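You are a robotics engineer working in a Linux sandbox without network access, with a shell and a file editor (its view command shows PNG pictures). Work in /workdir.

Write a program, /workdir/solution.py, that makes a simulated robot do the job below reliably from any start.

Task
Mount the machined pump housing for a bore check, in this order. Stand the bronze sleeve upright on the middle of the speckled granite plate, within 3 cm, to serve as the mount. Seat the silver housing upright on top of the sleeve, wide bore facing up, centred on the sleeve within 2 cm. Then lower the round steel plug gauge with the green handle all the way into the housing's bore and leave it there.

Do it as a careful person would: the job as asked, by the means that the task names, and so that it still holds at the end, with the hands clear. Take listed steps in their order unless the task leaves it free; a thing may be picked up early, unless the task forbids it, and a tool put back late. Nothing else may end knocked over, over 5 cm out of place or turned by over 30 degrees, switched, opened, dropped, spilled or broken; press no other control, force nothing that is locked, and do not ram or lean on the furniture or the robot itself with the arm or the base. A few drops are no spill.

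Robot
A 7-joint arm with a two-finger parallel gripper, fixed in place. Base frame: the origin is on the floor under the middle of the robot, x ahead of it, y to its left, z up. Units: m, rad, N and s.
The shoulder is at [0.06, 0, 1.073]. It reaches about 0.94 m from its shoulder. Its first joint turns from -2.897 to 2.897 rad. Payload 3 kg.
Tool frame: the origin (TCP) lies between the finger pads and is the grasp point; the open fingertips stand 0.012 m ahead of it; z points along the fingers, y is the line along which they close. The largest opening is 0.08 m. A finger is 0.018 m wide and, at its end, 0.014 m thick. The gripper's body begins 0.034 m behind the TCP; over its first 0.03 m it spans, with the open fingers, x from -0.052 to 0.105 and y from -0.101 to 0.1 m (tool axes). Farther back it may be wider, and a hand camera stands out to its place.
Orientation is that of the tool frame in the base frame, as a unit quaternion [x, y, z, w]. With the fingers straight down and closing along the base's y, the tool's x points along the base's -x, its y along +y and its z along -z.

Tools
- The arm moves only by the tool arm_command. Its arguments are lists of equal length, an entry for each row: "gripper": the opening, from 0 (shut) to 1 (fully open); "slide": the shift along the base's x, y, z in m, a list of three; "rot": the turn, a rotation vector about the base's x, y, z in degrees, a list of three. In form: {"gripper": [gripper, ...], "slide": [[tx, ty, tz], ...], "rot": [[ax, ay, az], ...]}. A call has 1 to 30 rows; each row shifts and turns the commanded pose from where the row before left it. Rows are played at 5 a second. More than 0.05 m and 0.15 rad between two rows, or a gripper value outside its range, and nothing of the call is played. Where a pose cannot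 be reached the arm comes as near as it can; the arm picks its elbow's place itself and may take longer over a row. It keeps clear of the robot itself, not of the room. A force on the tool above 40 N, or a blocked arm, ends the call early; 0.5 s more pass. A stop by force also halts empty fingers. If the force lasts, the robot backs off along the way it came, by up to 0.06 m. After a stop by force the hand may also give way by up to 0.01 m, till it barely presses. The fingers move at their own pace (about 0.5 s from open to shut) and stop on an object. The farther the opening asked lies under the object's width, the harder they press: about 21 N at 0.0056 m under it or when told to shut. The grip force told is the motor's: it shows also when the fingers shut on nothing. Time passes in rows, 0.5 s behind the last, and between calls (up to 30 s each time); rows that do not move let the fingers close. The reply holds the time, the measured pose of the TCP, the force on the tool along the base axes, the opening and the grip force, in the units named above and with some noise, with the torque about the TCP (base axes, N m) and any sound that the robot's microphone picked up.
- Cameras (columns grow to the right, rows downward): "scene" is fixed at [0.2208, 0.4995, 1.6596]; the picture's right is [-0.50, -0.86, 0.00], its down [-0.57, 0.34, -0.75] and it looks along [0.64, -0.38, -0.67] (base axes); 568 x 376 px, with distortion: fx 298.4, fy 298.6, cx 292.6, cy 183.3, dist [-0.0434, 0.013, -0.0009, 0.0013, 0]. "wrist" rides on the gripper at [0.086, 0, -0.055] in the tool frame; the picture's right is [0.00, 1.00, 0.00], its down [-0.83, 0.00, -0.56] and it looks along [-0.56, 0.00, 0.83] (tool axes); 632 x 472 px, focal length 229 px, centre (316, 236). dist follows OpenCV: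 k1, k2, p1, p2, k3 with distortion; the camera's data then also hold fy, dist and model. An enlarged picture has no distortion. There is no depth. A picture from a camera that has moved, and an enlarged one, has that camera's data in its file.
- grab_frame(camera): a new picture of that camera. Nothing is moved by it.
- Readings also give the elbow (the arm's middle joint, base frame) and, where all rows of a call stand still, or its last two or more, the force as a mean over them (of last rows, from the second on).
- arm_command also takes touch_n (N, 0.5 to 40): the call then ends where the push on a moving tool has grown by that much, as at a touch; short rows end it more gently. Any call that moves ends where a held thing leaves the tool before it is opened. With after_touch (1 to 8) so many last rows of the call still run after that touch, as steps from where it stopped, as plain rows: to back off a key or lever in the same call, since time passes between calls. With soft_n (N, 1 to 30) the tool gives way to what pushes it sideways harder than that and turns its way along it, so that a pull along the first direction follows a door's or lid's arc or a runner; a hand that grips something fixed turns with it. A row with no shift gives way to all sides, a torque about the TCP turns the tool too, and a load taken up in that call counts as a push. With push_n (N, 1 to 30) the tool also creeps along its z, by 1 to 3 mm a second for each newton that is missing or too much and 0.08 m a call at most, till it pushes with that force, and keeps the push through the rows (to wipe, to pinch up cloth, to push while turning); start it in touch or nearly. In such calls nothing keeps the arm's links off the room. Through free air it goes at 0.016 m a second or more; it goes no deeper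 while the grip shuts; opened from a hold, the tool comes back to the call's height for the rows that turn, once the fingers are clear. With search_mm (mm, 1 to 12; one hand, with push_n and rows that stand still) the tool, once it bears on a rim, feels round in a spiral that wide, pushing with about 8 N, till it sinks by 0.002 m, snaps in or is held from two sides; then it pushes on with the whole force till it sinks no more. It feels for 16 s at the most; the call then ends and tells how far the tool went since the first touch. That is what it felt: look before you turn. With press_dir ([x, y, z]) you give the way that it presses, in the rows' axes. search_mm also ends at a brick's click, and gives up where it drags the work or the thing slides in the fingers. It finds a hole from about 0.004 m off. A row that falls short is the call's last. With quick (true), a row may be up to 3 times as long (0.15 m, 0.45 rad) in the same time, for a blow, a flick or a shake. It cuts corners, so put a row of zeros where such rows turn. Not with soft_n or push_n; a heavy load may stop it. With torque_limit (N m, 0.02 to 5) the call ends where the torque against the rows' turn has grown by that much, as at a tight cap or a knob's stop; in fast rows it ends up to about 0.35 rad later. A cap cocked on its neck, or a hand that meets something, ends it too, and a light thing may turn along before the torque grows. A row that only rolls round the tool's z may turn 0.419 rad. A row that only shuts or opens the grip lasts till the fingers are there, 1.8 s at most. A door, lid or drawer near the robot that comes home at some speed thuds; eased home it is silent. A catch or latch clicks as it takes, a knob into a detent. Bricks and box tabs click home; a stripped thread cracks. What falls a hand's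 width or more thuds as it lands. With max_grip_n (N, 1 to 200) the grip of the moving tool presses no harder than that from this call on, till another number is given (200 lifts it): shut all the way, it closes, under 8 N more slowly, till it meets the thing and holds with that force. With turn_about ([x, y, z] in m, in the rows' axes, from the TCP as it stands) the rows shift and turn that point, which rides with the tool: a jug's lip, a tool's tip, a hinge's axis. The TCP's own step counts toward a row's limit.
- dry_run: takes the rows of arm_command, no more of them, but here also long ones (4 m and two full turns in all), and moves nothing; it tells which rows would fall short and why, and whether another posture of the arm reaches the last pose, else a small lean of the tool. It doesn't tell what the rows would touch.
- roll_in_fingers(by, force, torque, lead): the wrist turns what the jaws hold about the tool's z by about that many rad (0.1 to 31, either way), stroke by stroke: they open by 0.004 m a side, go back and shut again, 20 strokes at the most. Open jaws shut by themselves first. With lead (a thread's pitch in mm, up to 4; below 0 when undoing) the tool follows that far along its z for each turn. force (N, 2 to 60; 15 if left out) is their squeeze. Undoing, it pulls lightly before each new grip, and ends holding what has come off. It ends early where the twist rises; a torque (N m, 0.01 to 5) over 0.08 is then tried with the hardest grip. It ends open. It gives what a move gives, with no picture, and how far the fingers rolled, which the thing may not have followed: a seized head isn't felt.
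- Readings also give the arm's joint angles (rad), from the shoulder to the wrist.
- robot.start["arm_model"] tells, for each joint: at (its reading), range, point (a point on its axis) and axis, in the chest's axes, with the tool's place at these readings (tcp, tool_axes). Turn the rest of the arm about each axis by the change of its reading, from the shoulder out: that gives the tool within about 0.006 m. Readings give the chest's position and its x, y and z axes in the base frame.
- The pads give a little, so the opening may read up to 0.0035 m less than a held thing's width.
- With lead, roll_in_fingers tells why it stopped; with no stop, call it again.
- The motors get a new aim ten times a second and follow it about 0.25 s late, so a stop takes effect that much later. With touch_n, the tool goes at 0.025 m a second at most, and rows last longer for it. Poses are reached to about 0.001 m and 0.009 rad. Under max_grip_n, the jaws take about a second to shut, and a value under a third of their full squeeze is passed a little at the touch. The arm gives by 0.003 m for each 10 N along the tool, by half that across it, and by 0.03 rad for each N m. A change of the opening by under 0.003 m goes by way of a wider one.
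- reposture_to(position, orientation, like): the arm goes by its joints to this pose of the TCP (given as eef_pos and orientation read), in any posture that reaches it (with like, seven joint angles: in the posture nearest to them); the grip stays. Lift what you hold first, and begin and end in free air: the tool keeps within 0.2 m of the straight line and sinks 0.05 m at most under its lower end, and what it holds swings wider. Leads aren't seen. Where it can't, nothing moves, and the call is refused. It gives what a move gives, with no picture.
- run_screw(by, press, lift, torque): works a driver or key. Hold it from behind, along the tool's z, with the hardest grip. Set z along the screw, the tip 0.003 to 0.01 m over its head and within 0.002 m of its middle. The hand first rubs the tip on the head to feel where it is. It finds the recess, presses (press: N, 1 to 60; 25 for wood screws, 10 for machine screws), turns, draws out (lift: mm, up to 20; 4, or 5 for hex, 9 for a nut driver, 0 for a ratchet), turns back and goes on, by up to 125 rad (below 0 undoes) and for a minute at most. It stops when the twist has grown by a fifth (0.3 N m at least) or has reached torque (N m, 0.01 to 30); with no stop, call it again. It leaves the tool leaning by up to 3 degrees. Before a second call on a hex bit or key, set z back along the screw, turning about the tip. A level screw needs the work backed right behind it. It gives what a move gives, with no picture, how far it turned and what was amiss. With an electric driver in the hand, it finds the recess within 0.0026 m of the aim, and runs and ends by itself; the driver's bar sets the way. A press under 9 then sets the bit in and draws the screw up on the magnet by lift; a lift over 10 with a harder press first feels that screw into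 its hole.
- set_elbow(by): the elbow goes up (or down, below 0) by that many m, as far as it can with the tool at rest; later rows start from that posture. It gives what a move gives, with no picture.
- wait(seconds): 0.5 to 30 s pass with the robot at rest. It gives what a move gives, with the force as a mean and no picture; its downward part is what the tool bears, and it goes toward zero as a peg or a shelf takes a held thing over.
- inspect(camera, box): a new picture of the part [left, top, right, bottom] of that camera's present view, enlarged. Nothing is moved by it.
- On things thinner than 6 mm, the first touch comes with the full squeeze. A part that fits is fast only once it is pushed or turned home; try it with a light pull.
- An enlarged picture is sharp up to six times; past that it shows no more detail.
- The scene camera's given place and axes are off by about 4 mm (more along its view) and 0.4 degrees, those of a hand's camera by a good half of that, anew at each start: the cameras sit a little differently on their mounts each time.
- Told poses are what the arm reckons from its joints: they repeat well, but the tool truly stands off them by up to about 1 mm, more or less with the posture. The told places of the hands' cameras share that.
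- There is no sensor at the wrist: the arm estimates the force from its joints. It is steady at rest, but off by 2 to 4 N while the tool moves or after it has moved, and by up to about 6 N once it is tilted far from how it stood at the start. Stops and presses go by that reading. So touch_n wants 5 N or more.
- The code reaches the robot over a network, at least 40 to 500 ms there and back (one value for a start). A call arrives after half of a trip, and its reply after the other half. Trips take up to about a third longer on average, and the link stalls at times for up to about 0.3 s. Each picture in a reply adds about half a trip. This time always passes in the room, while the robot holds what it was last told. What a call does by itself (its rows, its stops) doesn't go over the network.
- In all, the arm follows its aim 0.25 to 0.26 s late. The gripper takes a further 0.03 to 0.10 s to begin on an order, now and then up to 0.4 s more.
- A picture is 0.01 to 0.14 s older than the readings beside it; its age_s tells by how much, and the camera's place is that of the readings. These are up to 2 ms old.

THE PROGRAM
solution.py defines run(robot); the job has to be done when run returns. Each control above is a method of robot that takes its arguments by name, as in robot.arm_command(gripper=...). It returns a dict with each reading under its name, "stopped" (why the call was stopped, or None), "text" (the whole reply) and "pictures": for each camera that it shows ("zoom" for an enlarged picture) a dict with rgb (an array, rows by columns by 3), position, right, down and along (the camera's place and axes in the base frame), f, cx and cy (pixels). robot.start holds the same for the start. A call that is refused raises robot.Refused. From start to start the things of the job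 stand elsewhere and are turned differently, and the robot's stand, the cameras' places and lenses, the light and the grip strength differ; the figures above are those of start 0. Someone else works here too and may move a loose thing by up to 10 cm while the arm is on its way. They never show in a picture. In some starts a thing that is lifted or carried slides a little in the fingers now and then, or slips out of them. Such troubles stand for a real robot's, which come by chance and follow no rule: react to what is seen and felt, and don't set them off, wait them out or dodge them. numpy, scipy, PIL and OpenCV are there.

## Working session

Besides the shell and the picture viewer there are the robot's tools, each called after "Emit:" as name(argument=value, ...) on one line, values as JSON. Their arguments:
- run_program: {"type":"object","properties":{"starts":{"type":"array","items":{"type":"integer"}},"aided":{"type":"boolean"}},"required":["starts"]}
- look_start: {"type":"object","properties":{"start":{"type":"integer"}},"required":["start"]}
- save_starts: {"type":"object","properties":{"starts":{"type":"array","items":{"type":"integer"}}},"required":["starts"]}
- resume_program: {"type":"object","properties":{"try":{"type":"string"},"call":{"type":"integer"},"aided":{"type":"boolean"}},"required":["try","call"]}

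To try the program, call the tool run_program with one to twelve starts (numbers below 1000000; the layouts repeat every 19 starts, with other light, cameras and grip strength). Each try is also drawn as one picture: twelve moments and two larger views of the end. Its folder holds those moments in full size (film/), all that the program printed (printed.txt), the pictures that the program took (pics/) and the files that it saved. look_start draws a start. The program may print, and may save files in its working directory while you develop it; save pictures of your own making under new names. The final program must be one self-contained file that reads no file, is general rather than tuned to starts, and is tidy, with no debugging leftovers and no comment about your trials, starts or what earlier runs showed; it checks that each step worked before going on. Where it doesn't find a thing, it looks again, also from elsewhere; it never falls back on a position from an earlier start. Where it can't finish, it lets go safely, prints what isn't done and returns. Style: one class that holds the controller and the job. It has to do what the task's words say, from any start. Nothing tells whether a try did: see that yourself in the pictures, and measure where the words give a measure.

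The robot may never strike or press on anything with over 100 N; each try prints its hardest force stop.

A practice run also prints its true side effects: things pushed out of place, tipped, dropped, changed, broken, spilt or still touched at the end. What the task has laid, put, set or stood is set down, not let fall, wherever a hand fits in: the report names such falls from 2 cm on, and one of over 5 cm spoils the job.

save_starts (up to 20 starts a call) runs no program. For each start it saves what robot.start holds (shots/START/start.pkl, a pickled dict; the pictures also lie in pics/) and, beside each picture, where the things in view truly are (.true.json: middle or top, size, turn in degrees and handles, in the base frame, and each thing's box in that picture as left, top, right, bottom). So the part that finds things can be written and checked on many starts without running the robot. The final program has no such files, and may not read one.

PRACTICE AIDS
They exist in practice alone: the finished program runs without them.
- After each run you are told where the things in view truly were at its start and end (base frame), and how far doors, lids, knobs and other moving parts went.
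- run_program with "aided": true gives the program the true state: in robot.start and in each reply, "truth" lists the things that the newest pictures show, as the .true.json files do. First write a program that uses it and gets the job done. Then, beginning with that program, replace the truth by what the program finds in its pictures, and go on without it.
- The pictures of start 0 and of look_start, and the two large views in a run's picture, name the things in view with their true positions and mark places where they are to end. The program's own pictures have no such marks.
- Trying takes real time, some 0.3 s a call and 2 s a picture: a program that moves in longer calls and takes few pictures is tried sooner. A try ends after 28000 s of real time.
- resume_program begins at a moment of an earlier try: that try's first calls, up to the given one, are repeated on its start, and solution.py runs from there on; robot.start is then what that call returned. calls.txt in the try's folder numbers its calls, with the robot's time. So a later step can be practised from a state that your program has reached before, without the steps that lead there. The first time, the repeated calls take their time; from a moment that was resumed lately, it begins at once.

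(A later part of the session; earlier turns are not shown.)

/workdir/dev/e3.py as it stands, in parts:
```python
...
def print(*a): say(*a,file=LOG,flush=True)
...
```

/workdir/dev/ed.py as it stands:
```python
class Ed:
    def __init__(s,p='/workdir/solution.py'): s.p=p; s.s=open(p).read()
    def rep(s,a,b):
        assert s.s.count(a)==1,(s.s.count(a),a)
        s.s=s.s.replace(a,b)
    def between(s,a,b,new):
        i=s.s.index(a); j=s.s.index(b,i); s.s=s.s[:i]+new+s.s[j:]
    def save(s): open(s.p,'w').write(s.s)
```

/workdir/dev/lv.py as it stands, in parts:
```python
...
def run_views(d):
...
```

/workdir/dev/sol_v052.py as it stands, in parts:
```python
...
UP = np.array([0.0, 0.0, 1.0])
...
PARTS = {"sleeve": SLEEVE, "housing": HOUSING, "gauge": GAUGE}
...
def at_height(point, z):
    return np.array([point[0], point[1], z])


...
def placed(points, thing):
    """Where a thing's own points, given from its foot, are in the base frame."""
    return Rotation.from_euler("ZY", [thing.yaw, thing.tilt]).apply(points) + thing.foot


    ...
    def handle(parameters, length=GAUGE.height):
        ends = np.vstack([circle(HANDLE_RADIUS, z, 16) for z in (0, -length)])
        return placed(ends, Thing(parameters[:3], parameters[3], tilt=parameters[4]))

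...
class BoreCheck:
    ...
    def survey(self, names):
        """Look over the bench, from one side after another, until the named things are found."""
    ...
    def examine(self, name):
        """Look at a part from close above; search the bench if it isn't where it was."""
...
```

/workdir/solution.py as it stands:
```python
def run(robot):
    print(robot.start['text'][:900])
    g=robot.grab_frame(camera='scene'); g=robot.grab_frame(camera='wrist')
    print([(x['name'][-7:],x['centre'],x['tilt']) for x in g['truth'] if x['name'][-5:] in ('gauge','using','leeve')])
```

```bash
cd /workdir/dev; cp sol_v052.py ../solution.py; python - <<'E'
from ed import Ed
e=Ed(); e.rep('UPRIGHT_TILT = np.radians(7)','UPRIGHT_TILT = np.radians(12)'); e.save()
E
cp ../solution.py sol_v052.py; sed -n 84,112p ../runs/051_start3/calls.txt | tr '\n' ';'; cat > t54.py <<'E'
from lv import *
V=run_views('051_start3')
for k,v in V.items():
    if 90<k<150: print(k,v.cam,v.tcp,np.degrees(v.R.as_euler('ZYX')).round())
E
python t54.py
```

```text
84 121.2 s grab_frame;85 122.3 s arm_command;86 122.5 s grab_frame;87 123.7 s arm_command;88 125.8 s arm_command;89 125.9 s grab_frame;90 127.2 s arm_command;91 127.3 s grab_frame;92 128.5 s arm_command;93 128.6 s grab_frame;94 129.8 s arm_command;95 130.0 s inspect;96 131.7 s arm_command;97 132.6 s arm_command;98 132.7 s grab_frame;99 133.6 s arm_command;100 136.4 s arm_command;101 138.0 s arm_command;102 143.9 s arm_command;103 145.8 s arm_command;104 147.0 s arm_command;105 148.2 s arm_command;106 151.4 s arm_command;107 153.3 s arm_command;108 154.5 s arm_command;109 155.6 s arm_command;110 156.6 s arm_command;111 158.1 s arm_command;112 159.5 s arm_command;91 zoom [0.5907 0.211  1.2194] [-168.    0. -180.]
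95 wrist [0.6159 0.149  1.2202] [-168.    0.  180.]
98 wrist [0.4145 0.0726 1.2495] [-168.    0.  180.]
99 zoom [0.4145 0.0726 1.2495] [-168.    0.  180.]
101 wrist [0.3573 0.0909 1.2698] [-168.    0. -180.]
104 wrist [0.3696 0.033  1.2697] [-168.    0.  180.]
107 wrist [0.5868 0.1411 1.3232] [-165.    0. -180.]
109 wrist [0.5286 0.1566 1.3435] [-165.    0. -180.]
111 wrist [0.5445 0.098  1.343 ] [-165.   -0.  180.]
114 zoom [0.5445 0.098  1.343 ] [-165.   -0.  180.]
117 wrist [0.6153 0.1484 1.2467] [-168.    0.  180.]
139 wrist [0.4144 0.0728 1.25  ] [-168.    0.  180.]
140 zoom [0.4144 0.0728 1.25  ] [-168.    0.  180.]
142 wrist [0.3579 0.0914 1.2697] [-168.    0.  180.]
144 wrist [0.3698 0.0321 1.2706] [-168.    0.  180.]
147 wrist [0.4042 0.3643 1.1667] [-134.   -0. -180.]
149 wrist [0.3462 0.3468 1.1872] [-134.    0. -180.]
```

```bash
cd /workdir; cat dev/x_up.py dev/mk_up.sh dev/x_lay.py dev/x_head.py
```

```text
class Dbg(BoreCheck):
    def grip(self,name):
        truth(self,'at'); super().grip(name); truth(self,'gripped')
    def carry(self,*a):
        super().carry(*a); truth(self,'carried')
    def release(self,foot):
        truth(self,'down'); super().release(foot); truth(self,'released')
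def swing(c,h,mid):
    g=c.examine('gauge'); a=bearing(g.foot); dh=wrap(h-g.yaw); n=max(2,int(abs(dh)/0.15))
    yaw=min((g.yaw,g.yaw+np.pi),key=lambda y:max(abs(wrap(y-a)),abs(wrap(y+dh-a))))
    R=tool_frame(yaw,-0.45 if yaw==g.yaw else 0)
    hold=g.foot+0.03*heading(g.yaw)+0.021*UP
    c.gripper=0.034/FULL_OPENING; c.travel(hold+0.06*UP,R); c.lower(hold[2],7); c.set_opening(0)
    mid=np.array([*mid,.9])
    c.move(*[(at_height((1-s)*g.foot+s*mid+0.03*heading(g.yaw+s*dh),.924),Rotation.from_euler('z',s*dh)*R) for s in np.linspace(0,1,n+1)],step=0.008)
    c.move((at_height(c.position,.921),c.rotation)); c.set_opening(0.025); c.set_opening(0.036); c.move((c.position+0.12*UP,c.rotation)); truth(c,'swung')
    c.things['gauge']=Thing(mid)
cd /workdir; cat $1 dev/x_head.py dev/x_lay.py dev/x_up.py > solution.py; cat >> solution.py <<F

def run(robot):
    c=Dbg(robot); c.reply=robot.wait(seconds=0.5); c.R0=c.rotation
    c.survey(['plate',*PARTS])
    c.homes['gauge']=np.array([.641,.186,.9])
    swing(c,np.radians($2),$3)
    for _ in range(2):
        try:
            c.approach('gauge',c.homes['gauge']); print(c.things['gauge']); break
        except RuntimeError as e: print(e); c.free_hand()
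F

def truth(c,tag):
    g=c.robot.grab_frame(camera='wrist'); t=[x for x in g['truth'] if 'gauge' in x['name']]
    r=c.reply
    print(tag,'p',(c.position*1000).round(),'F',np.array(r['ft_force']),'M',np.array(r['moment']),'op',r['opening'],r['stopped'] and r['stopped'][:60],[(x['centre'],x['tilt']) for x in t])
def free_place(c,rel):
    pts=c.obstacles(but='gauge'); best=None
    g=c.things['gauge'].foot
    for p in level_grid(g,0.12,0.02).reshape(-1,3):
        if not 0.53<apart(p,SHOULDER)<0.72: continue
        d=heading(bearing(p)+rel)
        s=min(apart(p+t*d,pts).min() for t in (-.03,.06,.15,.25))-0.3*apart(p,g)
        if best is None or s>best[0]: best=(s,p)
    return best[1]
def lay(c,place,rel):
    for _ in range(4):
        try:
            c.pick('gauge',place); a=bearing(place); h=a+rel; d=heading(h)
            s=1 if abs(wrap(rel))<=np.radians(100) else -1
            yaw=h if s>0 else h+np.pi
            c.load.lean=0.5*s; c.move((c.position+0.03*UP,c.rotation))
            c.move((c.position,tool_frame(c.load.yaw,0))); c.load.lean=0; c.load.grip=c.rotation.inv().apply(0.1*UP)
            c.carry(place,yaw)
            c.move((at_height(c.position,1.03),tool_frame(yaw,-0.55*s)),step=0.02)
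            break
        except RuntimeError as e: print(e); c.free_hand()
    c.lower(0.99,6,step=0.004); c.hold_still(3,max_grip_n=9)
    for k in range(6):
        c.play(np.tile(d*0.0025,(16,1)),np.zeros((16,3)),push_n=14,press_dir=[0,0,-1])
        if c.position[2]<0.955: break
    c.move((c.position,tool_frame(yaw,0))); c.lower(0.925,12,step=0.004); truth(c,'down')
    c.load=None; c.hold_still(1,max_grip_n=200); c.set_opening(0.026); c.set_opening(0.04); c.move((c.position+0.1*UP,c.rotation))
    del c.things['gauge']
    return at_height(c.position-0.04*d,.9)

np.set_printoptions(suppress=True,precision=2,linewidth=220)
def state(c,tag,pic=False):
    r=c.reply; R=c.rotation
    if pic:
        g=c.robot.inspect(camera='wrist',box=[216,60,416,260]); t=g.get('truth') or {}
        if isinstance(t,list): t={x['name']:x for x in t}
    else: t={}
    print(tag,'t',round(r['clock'],1),'p',c.position*1000,'dR',np.degrees((R*c.R0.inv()).as_rotvec()),'F',np.array(r['ft_force']),'M',np.array(r['moment']),'op',r['opening'],r['stopped'])
    for k,v in t.items():
        if 'gauge' in k or 'machined' in k: print('     ',k,{a:b for a,b in v.items() if a in('centre','tilt','yaw','foot_top_z')})
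```

```bash
cd /workdir; python - <<'E'
s=open('dev/x_up.py').read()
s=s.replace("g=c.examine('gauge'); a=","g=c.examine('gauge'); g=g._replace(foot=at_height(placed(0.075*UP,g),.9)); a=")
open('dev/x_up.py','w').write(s)
s=open('dev/mk_up.sh').read()
s=s.replace("    c.survey(['plate',*PARTS])\n    c.homes['gauge']=np.array([.641,.186,.9])\n","    c.homes['gauge']=np.array([.641,.186,.9])\n    c.survey(['plate',*PARTS])\n")
open('dev/mk_up.sh','w').write(s)
E
bash dev/mk_up.sh dev/sol_v052.py 15 '(.66,.15)'; tail -14 solution.py
```

```text
    mid=np.array([*mid,.9])
    c.move(*[(at_height((1-s)*g.foot+s*mid+0.03*heading(g.yaw+s*dh),.924),Rotation.from_euler('z',s*dh)*R) for s in np.linspace(0,1,n+1)],step=0.008)
    c.move((at_height(c.position,.921),c.rotation)); c.set_opening(0.025); c.set_opening(0.036); c.move((c.position+0.12*UP,c.rotation)); truth(c,'swung')
    c.things['gauge']=Thing(mid)

def run(robot):
    c=Dbg(robot); c.reply=robot.wait(seconds=0.5); c.R0=c.rotation
    c.homes['gauge']=np.array([.641,.186,.9])
    c.survey(['plate',*PARTS])
    swing(c,np.radians(15),(.66,.15))
    for _ in range(2):
        try:
            c.approach('gauge',c.homes['gauge']); print(c.things['gauge']); break
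        except RuntimeError as e: print(e); c.free_hand()
```

Emit:
resume_program(try="040_start1", call=45, aided=true)

```text
start 1: the program ran to its end; ended at 154 s after 69 calls; force stops 0; side effects: none; picture: runs/054_start1/film.png
truly, at the start (base frame, m): bronze sleeve middle [0.525, -0.072, 0.927], turned -50.0 degrees; granite surface plate middle [0.773, -0.197, 0.925], turned 92.0 degrees; machined pump housing middle [0.893, 0.146, 0.944], turned -65.0 degrees; plug gauge middle [0.641, 0.186, 0.962], turned 169.0 degrees; No 2 housing's bore top [0.895, 0.148, 0.934], turned -41.0 degrees; blotted card middle [0.6, 0.3, 0.9], its own corners [[0.562, 0.363, 0.9], [0.562, 0.237, 0.9], [0.638, 0.236, 0.9], [0.638, 0.363, 0.9]], 100% lying open
truly, at the end (base frame, m): bronze sleeve middle [0.525, -0.072, 0.927], turned -50.0 degrees; granite surface plate middle [0.773, -0.197, 0.925], turned 92.0 degrees; machined pump housing middle [0.893, 0.146, 0.944], turned -65.0 degrees; plug gauge middle [0.65, 0.19, 0.962], turned 175.0 degrees; blotted card middle [0.6, 0.3, 0.9], its own corners [[0.562, 0.363, 0.9], [0.562, 0.236, 0.9], [0.638, 0.237, 0.9], [0.638, 0.364, 0.9]], 100% lying open; parts scale tare button middle [0.639, 0.458, 0.919], slid to -0.0 (shut 0.0, open 0.002); inspection card middle [0.88, 0.333, 0.901], turned -180.0 degrees; parts scale middle [0.725, 0.513, 0.909], turned -90.0 degrees
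truly, parts that move: parts scale tare button slides from 0 (shut) to 2 (open) mm: -0 at the start, -0 to -0 on the way, -0 at the end
swung p [ 689.  158. 1041.] F [ 2.6  0.7 -2.2] M [-0.17  0.15 -0.04] op 0.0361 None [([0.651, 0.148, 0.926], 105)]
at p [692. 158. 918.] F [ 0.2  0.1 -0.5] M [ 0.01 -0.08 -0.1 ] op 0.0338 None [([0.651, 0.148, 0.926], 105)]
gripped p [693. 158. 918.] F [0.6 0.3 0. ] M [ 0.   -0.06 -0.06] op 0.0202 None [([0.651, 0.147, 0.926], 105)]
carried p [ 641.  186. 1055.] F [ 1.5  0.7 -9.5] M [-0.01  0.08 -0.07] op 0.0202 None [([0.65, 0.19, 1.003], 2)]
down p [ 640.  186. 1015.] F [ 0.7  0.3 -8.2] M [-0.03  0.12  0.03] op 0.0202 stopped in row 3: the force on the tool changed by as much a [([0.649, 0.19, 0.963], 1)]
released p [ 640.  186. 1066.] F [ 0.6 -0.5 -1.2] M [ 0.19 -0.05 -0.23] op 0.0564 None [([0.65, 0.19, 0.962], 0)]
Thing(foot=array([0.65, 0.19, 0.9 ]), yaw=np.float64(-0.08175152348669301), score=np.float64(0.9611805620829025), tilt=0.0)
```

```bash
cd /workdir; bash dev/mk_up.sh dev/sol_v052.py 170 '(.68,.15)'
```

```text
(no output)
```

Emit:
resume_program(try="040_start1", call=45, aided=true)

```text
start 1: the program ran to its end; ended at 158 s after 76 calls; force stops 0; side effects: none; picture: runs/055_start1/film.png
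truly, at the start (base frame, m): bronze sleeve middle [0.525, -0.072, 0.927], turned -50.0 degrees; granite surface plate middle [0.773, -0.197, 0.925], turned 92.0 degrees; machined pump housing middle [0.893, 0.146, 0.944], turned -65.0 degrees; plug gauge middle [0.641, 0.186, 0.962], turned 169.0 degrees; No 2 housing's bore top [0.895, 0.148, 0.934], turned -41.0 degrees; blotted card middle [0.6, 0.3, 0.9], its own corners [[0.562, 0.363, 0.9], [0.562, 0.237, 0.9], [0.638, 0.236, 0.9], [0.638, 0.363, 0.9]], 100% lying open
truly, at the end (base frame, m): bronze sleeve middle [0.525, -0.072, 0.927], turned -50.0 degrees; granite surface plate middle [0.773, -0.197, 0.925], turned 92.0 degrees; machined pump housing middle [0.893, 0.146, 0.944], turned -65.0 degrees; plug gauge middle [0.687, 0.202, 0.962], turned -5.0 degrees; blotted card middle [0.6, 0.3, 0.9], its own corners [[0.562, 0.363, 0.9], [0.563, 0.236, 0.9], [0.639, 0.237, 0.9], [0.638, 0.364, 0.9]], 100% lying open; inspection card middle [0.88, 0.333, 0.901], turned -180.0 degrees; parts scale tare button middle [0.639, 0.458, 0.919], slid to -0.0 (shut 0.0, open 0.002); parts scale middle [0.725, 0.513, 0.909], turned -90.0 degrees
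truly, parts that move: parts scale tare button slides from 0 (shut) to 2 (open) mm: -0 at the start, -0 to -0 on the way, -0 at the end
swung p [ 650.  155. 1040.] F [ 0.4  0.5 -2. ] M [-0.07  0.01 -0.2 ] op 0.0361 None [([0.689, 0.148, 0.926], 105)]
at p [654. 155. 917.] F [1.  0.3 0.2] M [-0.01 -0.01 -0.16] op 0.0338 None [([0.689, 0.148, 0.926], 105)]
gripped p [654. 155. 917.] F [2.5 0.9 0.5] M [ 0.1   0.3  -0.12] op 0.0202 None [([0.689, 0.149, 0.926], 105)]
carried p [ 642.  186. 1055.] F [ 1.3  0.1 -9.4] M [ 0.07  0.19 -0.14] op 0.0202 None [([0.655, 0.191, 1.018], 26)]
down p [ 641.  186. 1010.] F [ 0.5  1.3 -8.4] M [-0.15  0.25  0.  ] op 0.0202 stopped in row 3: the force on the tool changed by as much a [([0.655, 0.191, 0.972], 25)]
released p [ 641.  186. 1059.] F [-0.9 -1.2  0.6] M [ 0.17 -0.29 -0.18] op 0.0564 None [([0.687, 0.202, 0.962], 0)]
Thing(foot=array([0.69, 0.2 , 0.9 ]), yaw=np.float64(0.7046721140229265), score=np.float64(0.9643096997025808), tilt=0.0)
```

```bash
cd /workdir; bash dev/mk_up.sh dev/sol_v052.py -75 '(.68,.15)'
```

```text
(no output)
```

Emit:
resume_program(try="040_start1", call=45, aided=true)

```text
start 1: the program ran to its end; ended at 173 s after 77 calls; force stops 0; side effects: none; picture: runs/056_start1/film.png
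truly, at the start (base frame, m): bronze sleeve middle [0.525, -0.072, 0.927], turned -50.0 degrees; granite surface plate middle [0.773, -0.197, 0.925], turned 92.0 degrees; machined pump housing middle [0.893, 0.146, 0.944], turned -65.0 degrees; plug gauge middle [0.641, 0.186, 0.962], turned 169.0 degrees; No 2 housing's bore top [0.895, 0.148, 0.934], turned -41.0 degrees; blotted card middle [0.6, 0.3, 0.9], its own corners [[0.562, 0.363, 0.9], [0.562, 0.237, 0.9], [0.638, 0.236, 0.9], [0.638, 0.363, 0.9]], 100% lying open
truly, at the end (base frame, m): bronze sleeve middle [0.525, -0.072, 0.927], turned -50.0 degrees; granite surface plate middle [0.773, -0.197, 0.925], turned 92.0 degrees; machined pump housing middle [0.893, 0.146, 0.944], turned -65.0 degrees; plug gauge middle [0.693, 0.201, 0.962], turned -4.0 degrees; blotted card middle [0.6, 0.3, 0.9], its own corners [[0.562, 0.363, 0.9], [0.562, 0.236, 0.9], [0.638, 0.237, 0.9], [0.638, 0.364, 0.9]], 100% lying open; inspection card middle [0.88, 0.333, 0.901], turned -180.0 degrees; parts scale tare button middle [0.639, 0.458, 0.919], slid to -0.0 (shut 0.0, open 0.002); parts scale middle [0.725, 0.513, 0.909], turned -90.0 degrees
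truly, parts that move: parts scale tare button slides from 0 (shut) to 2 (open) mm: -0 at the start, -0 to -0 on the way, -0 at the end
swung p [ 688.  121. 1041.] F [-1.4  0.1 -0.1] M [ 0.01 -0.26 -0.12] op 0.0363 None [([0.677, 0.16, 0.926], 105)]
at p [688. 125. 917.] F [ 1.6  0.2 -0.8] M [ 0.05  0.08 -0.17] op 0.0338 None [([0.677, 0.16, 0.926], 105)]
gripped p [688. 125. 917.] F [ 2.3  1.2 -1.3] M [-0.01  0.04 -0.23] op 0.0202 None [([0.678, 0.161, 0.926], 105)]
carried p [ 642.  185. 1055.] F [ 0.8  0.  -9.3] M [ 0.02  0.16 -0.17] op 0.0202 None [([0.655, 0.19, 1.016], 25)]
down p [ 641.  184. 1011.] F [ 0.3  0.6 -8.2] M [-0.07  0.15 -0.07] op 0.0202 stopped in row 3: the force on the tool changed by as much a [([0.655, 0.189, 0.972], 25)]
released p [ 642.  185. 1061.] F [-0.6  1.6  0.3] M [-0.16 -0.1  -0.29] op 0.0564 None [([0.693, 0.201, 0.962], 0)]
Thing(foot=array([0.69, 0.2 , 0.9 ]), yaw=np.float64(0.7042686640087759), score=np.float64(0.9601438985136799), tilt=0.0)
```

```bash
cd /workdir/dev; cp sol_v052.py ../solution.py; python - <<'E'
from ed import Ed
e=Ed()
e.rep('print("Setback:", setback, self.position)','print("Setback:", setback)')
e.rep('''Everything is found with the wrist camera. A thing is described by its foot (the middle of its
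underside) and its yaw. A step that goes wrong raises RuntimeError; the hand is then freed, the
bench is looked at again and the job goes on from the first step that doesn't hold.
''','''Everything is found with the wrist camera. A thing is described by its foot (the middle of its
underside), its yaw and, for a gauge that has fallen over, its tilt toward that yaw. A step that
goes wrong raises RuntimeError; the hand is then freed, the bench is looked at again and the job
goes on from the first step that doesn't hold.
''')
e.rep('''    """The gauge, however it lies, from several views of its handle. Its yaw is the way that it tilts.
''','''    """The gauge, however it lies, from several views of its handle; or None.
''')
e.save()
E
cd ..; cp solution.py dev/sol_v057.py; awk 'length>120' solution.py; python -m pyflakes solution.py 2>&1 | head; python -c "import solution"; wc -l solution.py; sed -n 300,385p solution.py
```

```text
python3.13: No module named pyflakes
991 solution.py
        seen &= ~filled(view, project(view, hidden))
    votes = (np.clip((grain - 0.013) / 0.005, -1, 1) * sample(view, seen, grid))[::2, ::2]
    box = np.vstack([circle(0.5 ** 0.5, z, 4, np.pi / 4) for z in (0, 1)]) * PLATE_SIZE
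    found = []
    for yaw in np.radians(np.arange(0, 180, 3)):
        corners = unproject(view, project(view, turned(box, yaw) + at_height(near, BENCH)), PLATE_TOP)
        cells = np.round(((corners - near)[:, :2] / step + 60) * 16).astype(np.int32)
        pattern = cv2.fillConvexPoly(np.zeros((121, 121), np.float32), cv2.convexHull(cells), 1, shift=4)
        match = cv2.filter2D(votes, -1, pattern, borderType=cv2.BORDER_CONSTANT)
        foot = at_height(grid[::2, ::2].reshape(-1, 3)[match.argmax()], BENCH)
        found.append((match.max(), Thing(foot, yaw, match.max() / pattern.sum())))
    plate = max(found, key=lambda pair: pair[0])[1]
    return plate if plate.score > 0.35 else None


def find_sleeves(view, things):
    """Bronze patches shaped like the standing sleeve."""
    body = np.vstack([circle(SLEEVE.radius, z) for z in (0, SLEEVE.height)])
    for outline in outlines(bronze_mask(view), 150):
        for z in (BENCH, PLATE_TOP):
            guess = unproject(view, (outline.min(0) + outline.max(0)) / 2, z + SLEEVE.height / 2)
            foot = at_height(fit_silhouettes([(view, outline)], lambda xy: body + at_height(xy, z), guess[:2]), z)
            if support(things["plate"], foot) == z:
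                yield Thing(foot, score=overlap(view, outline, body + foot))


def find_gauges(view, things):
    """Green patches shaped like the standing gauge's eight-sided handle."""
    for outline in outlines(green_mask(view), 40):
        for z in [things["gauge"].foot[2]] if on_stack(things.get("gauge")) else [BENCH, PLATE_TOP]:
            top, yaw = fit_end(view, outline, z + GAUGE.height, HANDLE_RADIUS, far=True, sides=8)
            foot = at_height(top, z)
            handle = np.vstack([circle(HANDLE_RADIUS, h, 8, yaw) for h in (DISC_HEIGHT, GAUGE.height)])
            if support(things["plate"], foot) == min(z, PLATE_TOP):
                yield Thing(foot, yaw, overlap(view, outline, handle + foot))


def cross_sightings(sightings):
    """The middle and the direction of a rod that is shown by several (view, contour) pairs."""
    crosses, offsets, normals = [], [], []
    for view, outline in sightings:
        middle = outline.mean(0)
        _, spread, directions = np.linalg.svd(outline - middle, full_matrices=False)
        ray = rays(view, middle)
        crosses.append(np.cross(np.eye(3), ray))
        offsets.append(crosses[-1] @ view.position)
        normals.append(np.cross(ray, rays(view, middle + directions[0])) * (spread[0] - spread[1]))
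    return np.linalg.lstsq(np.vstack(crosses), np.hstack(offsets), rcond=None)[0], np.linalg.svd(normals)[2][-1]


def fit_handle(sightings, top, axis):
    """The gauge's pose from a guess at its handle's end and direction. The disc may hide the handle's root."""
    def handle(parameters, length=GAUGE.height):
        ends = np.vstack([circle(HANDLE_RADIUS, z, 16) for z in (0, -length)])
        return placed(ends, Thing(parameters[:3], parameters[3], tilt=parameters[4]))

    free_ends = []
    for view, outline in sightings:
        along = outline @ (project(view, top) - project(view, top - 0.05 * axis))
        free_ends.append((view, outline[along > np.percentile(along, 25)]))
    fit = fit_silhouettes(free_ends, handle, [*top, np.arctan2(axis[1], axis[0]), np.arccos(axis[2])])
    score = np.mean([max(overlap(view, outline, handle(fit, length)) for length in np.linspace(0.04, 0.1, 7))
                     for view, outline in sightings])
    x, y, z = axis = placed(UP, Thing(0, fit[3], tilt=fit[4]))
    return Thing(fit[:3] - GAUGE.height * axis, np.arctan2(y, x), score, np.arccos(z))


def find_gauge_pose(views, plate):
    """The gauge, however it lies, from several views of its handle; or None.

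    The disc is taken to be at the handle's lower end, unless it has no room there.
    """
    patches = [[(view, outline) for outline in outlines(green_mask(view), 40) if within(view, outline).all()][:2]
               for view in views]
    for sightings in product(*patches):
        middle, axis = cross_sightings(sightings)
        if apart(middle, SHOULDER) < WORK_RADIUS and BENCH - 0.03 < middle[2] < RIM_TOP + GAUGE.height:
            gauges = [fit_handle(sightings, middle + 0.04 * way, way) for way in (axis, -axis)]
            for gauge in sorted(gauges, key=lambda gauge: gauge.tilt):
                disc = placed(circle(0.6 * DISC_RADIUS, DISC_HEIGHT / 2), gauge)
                if gauge.score > 0.75 and (disc[:, 2] > support(plate, disc)).all():
                    return gauge
    return None


def handle_top(view, axis, low):
```

Emit:
run_program(starts=[300,301,302,303,304,305,306,307,308,309,310,311])

```text
start 300: the program ran to its end; ended at 193 s after 113 calls; force stops 0; side effects: none; picture: runs/057_start300/film.png
truly, at the start (base frame, m): bronze sleeve middle [0.391, 0.346, 0.927], turned -130.0 degrees; granite surface plate middle [0.721, 0.265, 0.925], turned -163.0 degrees; machined pump housing middle [0.379, 0.666, 0.944], turned 162.0 degrees; plug gauge middle [0.32, 0.472, 0.962], turned 25.0 degrees; No 2 housing's bore top [0.379, 0.663, 0.934], turned -174.0 degrees; blotted card middle [0.177, 0.601, 0.9], its own corners [[0.105, 0.619, 0.9], [0.195, 0.529, 0.9], [0.248, 0.583, 0.9], [0.159, 0.673, 0.9]], 100% lying open
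truly, at the end (base frame, m): bronze sleeve middle [0.719, 0.267, 0.977], turned -155.0 degrees; granite surface plate middle [0.721, 0.265, 0.925], turned -163.0 degrees; machined pump housing middle [0.72, 0.268, 1.048], turned 150.0 degrees; plug gauge middle [0.72, 0.266, 1.102], turned -1.0 degrees; No 2 housing's bore top [0.72, 0.266, 1.038], turned 174.0 degrees
truly, parts that move: parts scale tare button slides from 0 (shut) to 2 (open) mm: -0 at the start, -0 to -0 on the way, -0 at the end
Setback: the housing slipped out of the fingers
Setback: the housing slipped out of the fingers
Done: the sleeve stands on the middle of the plate
Done: the housing is seated on the sleeve
Done: the gauge is all the way in the bore

start 301: the program ran to its end; ended at 176 s after 128 calls; force stops 0; side effects: none; picture: runs/057_start301/film.png
truly, at the start (base frame, m): bronze sleeve middle [0.134, 0.462, 0.927], turned -49.0 degrees; granite surface plate middle [0.493, 0.435, 0.925], turned -46.0 degrees; machined pump housing middle [0.448, 0.701, 0.944], turned 54.0 degrees; plug gauge middle [0.153, 0.728, 0.962], turned -18.0 degrees; blotted card middle [0.106, 0.601, 0.9], its own corners [[0.034, 0.619, 0.9], [0.124, 0.529, 0.9], [0.178, 0.583, 0.9], [0.088, 0.673, 0.9]], 100% lying open
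truly, at the end (base frame, m): bronze sleeve middle [0.491, 0.437, 0.977], turned -84.0 degrees; granite surface plate middle [0.493, 0.435, 0.925], turned -46.0 degrees; machined pump housing middle [0.493, 0.439, 1.048], turned 3.0 degrees; plug gauge middle [0.492, 0.442, 1.102], turned -67.0 degrees
truly, parts that move: parts scale tare button slides from 0 (shut) to 2 (open) mm: -0 at the start, -0 to -0 on the way, -0 at the end
Setback: the housing slipped out of the fingers
Setback: the gauge slipped out of the fingers
Done: the sleeve stands on the middle of the plate
Done: the housing is seated on the sleeve
Done: the gauge is all the way in the bore

start 302: the program ran to its end; ended at 143 s after 85 calls; force stops 0; side effects: none; picture: runs/057_start302/film.png
truly, at the start (base frame, m): bronze sleeve middle [0.554, 0.406, 0.927], turned 67.0 degrees; granite surface plate middle [0.747, 0.233, 0.925], turned -52.0 degrees; machined pump housing middle [0.605, 0.555, 0.944], turned -32.0 degrees; plug gauge middle [0.436, 0.45, 0.962], turned -1.0 degrees; No 2 housing's bore top [0.606, 0.558, 0.934], turned -8.0 degrees; blotted card middle [0.177, 0.601, 0.9], its own corners [[0.105, 0.619, 0.9], [0.195, 0.529, 0.9], [0.249, 0.583, 0.9], [0.159, 0.673, 0.9]], 100% lying open; inspection card middle [0.333, 0.757, 0.901], turned -135.0 degrees; parts scale middle [0.096, 0.775, 0.909], turned -45.0 degrees
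truly, at the end (base frame, m): bronze sleeve middle [0.748, 0.235, 0.977], turned 16.0 degrees; granite surface plate middle [0.747, 0.233, 0.925], turned -52.0 degrees; machined pump housing middle [0.746, 0.233, 1.048], turned -35.0 degrees; plug gauge middle [0.747, 0.236, 1.102], turned -49.0 degrees
Done: the sleeve stands on the middle of the plate
Done: the housing is seated on the sleeve
Done: the gauge is all the way in the bore

start 303: the program ran to its end; ended at 111 s after 77 calls; force stops 0; side effects: none; picture: runs/057_start303/film.png
truly, at the start (base frame, m): bronze sleeve middle [0.447, 0.29, 0.927], turned -163.0 degrees; granite surface plate middle [0.718, 0.341, 0.925], turned -159.0 degrees; machined pump housing middle [0.548, 0.583, 0.944], turned -11.0 degrees; plug gauge middle [0.36, 0.542, 0.962], turned 33.0 degrees; No 2 housing's bore top [0.547, 0.586, 0.934], turned 13.0 degrees; blotted card middle [0.177, 0.601, 0.9], its own corners [[0.105, 0.619, 0.9], [0.195, 0.529, 0.9], [0.248, 0.583, 0.9], [0.159, 0.673, 0.9]], 100% lying open; parts scale tare button middle [0.138, 0.739, 0.919], slid to -0.0 (shut 0.0, open 0.002)
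truly, at the end (base frame, m): bronze sleeve middle [0.722, 0.339, 0.977], turned -173.0 degrees; granite surface plate middle [0.718, 0.341, 0.925], turned -159.0 degrees; machined pump housing middle [0.721, 0.337, 1.048], turned -28.0 degrees; plug gauge middle [0.721, 0.34, 1.102], turned 4.0 degrees
truly, parts that move: parts scale tare button slides from 0 (shut) to 2 (open) mm: -0 at the start, -0 to -0 on the way, -0 at the end
Done: the sleeve stands on the middle of the plate
Done: the housing is seated on the sleeve
Done: the gauge is all the way in the bore

start 304: the program ran to its end; ended at 118 s after 82 calls; force stops 0; side effects: none; picture: runs/057_start304/film.png
truly, at the start (base frame, m): bronze sleeve middle [0.512, -0.065, 0.927], turned 178.0 degrees; granite surface plate middle [0.793, -0.259, 0.925], turned -119.0 degrees; machined pump housing middle [0.841, 0.024, 0.944], turned -73.0 degrees; plug gauge middle [0.698, 0.247, 0.962], turned -26.0 degrees
truly, at the end (base frame, m): bronze sleeve middle [0.796, -0.256, 0.977], turned 167.0 degrees; granite surface plate middle [0.793, -0.259, 0.925], turned -119.0 degrees; machined pump housing middle [0.792, -0.257, 1.048], turned -73.0 degrees; plug gauge middle [0.794, -0.256, 1.102], turned -87.0 degrees
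truly, parts that move: parts scale tare button slides from 0 (shut) to 2 (open) mm: -0 at the start, -0 to -0 on the way, -0 at the end
Done: the sleeve stands on the middle of the plate
Done: the housing is seated on the sleeve
Done: the gauge is all the way in the bore

start 305: the program ran to its end; ended at 136 s after 82 calls; force stops 0; side effects: none; picture: runs/057_start305/film.png
truly, at the start (base frame, m): bronze sleeve middle [0.525, -0.072, 0.927], turned -51.0 degrees; granite surface plate middle [0.773, -0.197, 0.925], turned 92.0 degrees; machined pump housing middle [0.893, 0.146, 0.944], turned -65.0 degrees; plug gauge middle [0.641, 0.186, 0.962], turned 169.0 degrees; No 2 housing's bore top [0.895, 0.148, 0.934], turned -41.0 degrees; blotted card middle [0.6, 0.3, 0.9], its own corners [[0.562, 0.363, 0.9], [0.562, 0.236, 0.9], [0.638, 0.236, 0.9], [0.638, 0.363, 0.9]], 100% lying open
truly, at the end (base frame, m): bronze sleeve middle [0.778, -0.199, 0.977], turned -57.0 degrees; granite surface plate middle [0.773, -0.197, 0.925], turned 92.0 degrees; machined pump housing middle [0.774, -0.2, 1.048], turned -69.0 degrees; plug gauge middle [0.776, -0.198, 1.102], turned 142.0 degrees
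truly, parts that move: parts scale tare button slides from 0 (shut) to 2 (open) mm: -0 at the start, -0 to -0 on the way, -0 at the end
Done: the sleeve stands on the middle of the plate
Done: the housing is seated on the sleeve
Done: the gauge is all the way in the bore

start 306: the program ran to its end; ended at 116 s after 79 calls; force stops 0; side effects: none; picture: runs/057_start306/film.png
truly, at the start (base frame, m): bronze sleeve middle [0.441, 0.398, 0.927], turned -48.0 degrees; granite surface plate middle [0.672, 0.257, 0.925], turned 22.0 degrees; machined pump housing middle [0.583, 0.575, 0.944], turned -54.0 degrees; plug gauge middle [0.361, 0.658, 0.962], turned 116.0 degrees; No 2 housing's bore top [0.585, 0.578, 0.934], turned -30.0 degrees
truly, at the end (base frame, m): bronze sleeve middle [0.674, 0.254, 0.977], turned -72.0 degrees; granite surface plate middle [0.672, 0.257, 0.925], turned 22.0 degrees; machined pump housing middle [0.673, 0.254, 1.048], turned -111.0 degrees; plug gauge middle [0.676, 0.254, 1.102], turned 90.0 degrees
truly, parts that move: parts scale tare button slides from 0 (shut) to 2 (open) mm: -0 at the start, -0 to -0 on the way, -0 at the end
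Done: the sleeve stands on the middle of the plate
Done: the housing is seated on the sleeve
Done: the gauge is all the way in the bore

start 307: the program ran to its end; ended at 155 s after 84 calls; force stops 0; side effects: none; picture: runs/057_start307/film.png
truly, at the start (base frame, m): bronze sleeve middle [0.249, 0.356, 0.927], turned -179.0 degrees; granite surface plate middle [0.629, 0.12, 0.925], turned -51.0 degrees; machined pump housing middle [0.59, 0.477, 0.944], turned 8.0 degrees; plug gauge middle [0.43, 0.389, 0.962], turned -73.0 degrees; No 2 housing's bore top [0.588, 0.48, 0.934], turned 32.0 degrees
truly, at the end (base frame, m): bronze sleeve middle [0.631, 0.121, 0.977], turned 130.0 degrees; granite surface plate middle [0.629, 0.12, 0.925], turned -51.0 degrees; machined pump housing middle [0.63, 0.119, 1.048], turned -32.0 degrees; plug gauge middle [0.63, 0.122, 1.102], turned -101.0 degrees
truly, parts that move: parts scale tare button slides from 0 (shut) to 2 (open) mm: -0 at the start, -0 to -0 on the way, -0 at the end
Done: the sleeve stands on the middle of the plate
Done: the housing is seated on the sleeve
Done: the gauge is all the way in the bore

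start 308: the program ran to its end; ended at 118 s after 81 calls; force stops 0; side effects: none; picture: runs/057_start308/film.png
truly, at the start (base frame, m): bronze sleeve middle [0.409, 0.289, 0.927], turned -132.0 degrees; granite surface plate middle [0.734, 0.344, 0.925], turned 33.0 degrees; machined pump housing middle [0.5, 0.582, 0.944], turned 114.0 degrees; plug gauge middle [0.282, 0.467, 0.962], turned -117.0 degrees; No 2 housing's bore top [0.498, 0.58, 0.934], turned 138.0 degrees; blotted card middle [0.177, 0.601, 0.9], its own corners [[0.105, 0.619, 0.9], [0.195, 0.529, 0.9], [0.248, 0.583, 0.9], [0.159, 0.673, 0.9]], 100% lying open
truly, at the end (base frame, m): bronze sleeve middle [0.735, 0.339, 0.977], turned -145.0 degrees; granite surface plate middle [0.734, 0.344, 0.925], turned 33.0 degrees; machined pump housing middle [0.738, 0.34, 1.048], turned 71.0 degrees; plug gauge middle [0.736, 0.339, 1.102], turned -176.0 degrees
truly, parts that move: parts scale tare button slides from 0 (shut) to 2 (open) mm: -0 at the start, -0 to -0 on the way, -0 at the end
Done: the sleeve stands on the middle of the plate
Done: the housing is seated on the sleeve
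Done: the gauge is all the way in the bore

start 309: the program ran to its end; ended at 148 s after 79 calls; force stops 0; side effects: none; picture: runs/057_start309/film.png
truly, at the start (base frame, m): bronze sleeve middle [0.421, 0.47, 0.927], turned 125.0 degrees; granite surface plate middle [0.631, 0.266, 0.925], turned 152.0 degrees; machined pump housing middle [0.576, 0.543, 0.944], turned 149.0 degrees; plug gauge middle [0.455, 0.725, 0.962], turned 136.0 degrees
truly, at the end (base frame, m): bronze sleeve middle [0.633, 0.262, 0.977], turned 98.0 degrees; granite surface plate middle [0.631, 0.266, 0.925], turned 152.0 degrees; machined pump housing middle [0.632, 0.263, 1.048], turned 153.0 degrees; plug gauge middle [0.632, 0.26, 1.102], turned 91.0 degrees
Done: the sleeve stands on the middle of the plate
Done: the housing is seated on the sleeve
Done: the gauge is all the way in the bore

start 310: the program ran to its end; ended at 294 s after 228 calls; force stops 0; side effects: none; picture: runs/057_start310/film.png
truly, at the start (base frame, m): bronze sleeve middle [0.364, 0.342, 0.927], turned 168.0 degrees; granite surface plate middle [0.723, 0.272, 0.925], turned 146.0 degrees; machined pump housing middle [0.467, 0.521, 0.944], turned -6.0 degrees; plug gauge middle [0.26, 0.465, 0.962], turned -27.0 degrees; No 2 housing's bore top [0.466, 0.524, 0.934], turned 18.0 degrees
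truly, at the end (base frame, m): bronze sleeve middle [0.725, 0.271, 0.977], turned 141.0 degrees; granite surface plate middle [0.723, 0.272, 0.925], turned 146.0 degrees; machined pump housing middle [0.722, 0.269, 1.048], turned -111.0 degrees; plug gauge middle [0.725, 0.269, 1.102], turned -46.0 degrees
truly, parts that move: parts scale tare button slides from 0 (shut) to 2 (open) mm: -0 at the start, -0 to -0 on the way, -0 at the end
Setback: the housing slipped out of the fingers
Setback: the housing slipped out of the fingers
Setback: the housing slipped out of the fingers
Setback: the gauge slipped out of the fingers
Setback: the gauge slipped out of the fingers
Setback: the gauge slipped out of the fingers
Setback: the gauge slipped out of the fingers
Done: the sleeve stands on the middle of the plate
Done: the housing is seated on the sleeve
Done: the gauge is all the way in the bore

start 311: the program ran to its end; ended at 175 s after 99 calls; force stops 0; side effects: none; picture: runs/057_start311/film.png
truly, at the start (base frame, m): bronze sleeve middle [0.324, 0.468, 0.927], turned -172.0 degrees; granite surface plate middle [0.716, 0.346, 0.925], turned -22.0 degrees; machined pump housing middle [0.495, 0.657, 0.944], turned -165.0 degrees; plug gauge middle [0.28, 0.603, 0.962], turned 33.0 degrees; No 2 housing's bore top [0.496, 0.655, 0.934], turned -141.0 degrees
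truly, at the end (base frame, m): bronze sleeve middle [0.717, 0.344, 0.977], turned 155.0 degrees; granite surface plate middle [0.716, 0.346, 0.925], turned -22.0 degrees; machined pump housing middle [0.717, 0.346, 1.048], turned 155.0 degrees; plug gauge middle [0.717, 0.343, 1.102], turned 5.0 degrees
truly, parts that move: parts scale tare button slides from 0 (shut) to 2 (open) mm: -0 at the start, -0 to -0 on the way, -0 at the end
Setback: the housing slipped out of the fingers
Done: the sleeve stands on the middle of the plate
Done: the housing is seated on the sleeve
Done: the gauge is all the way in the bore
```

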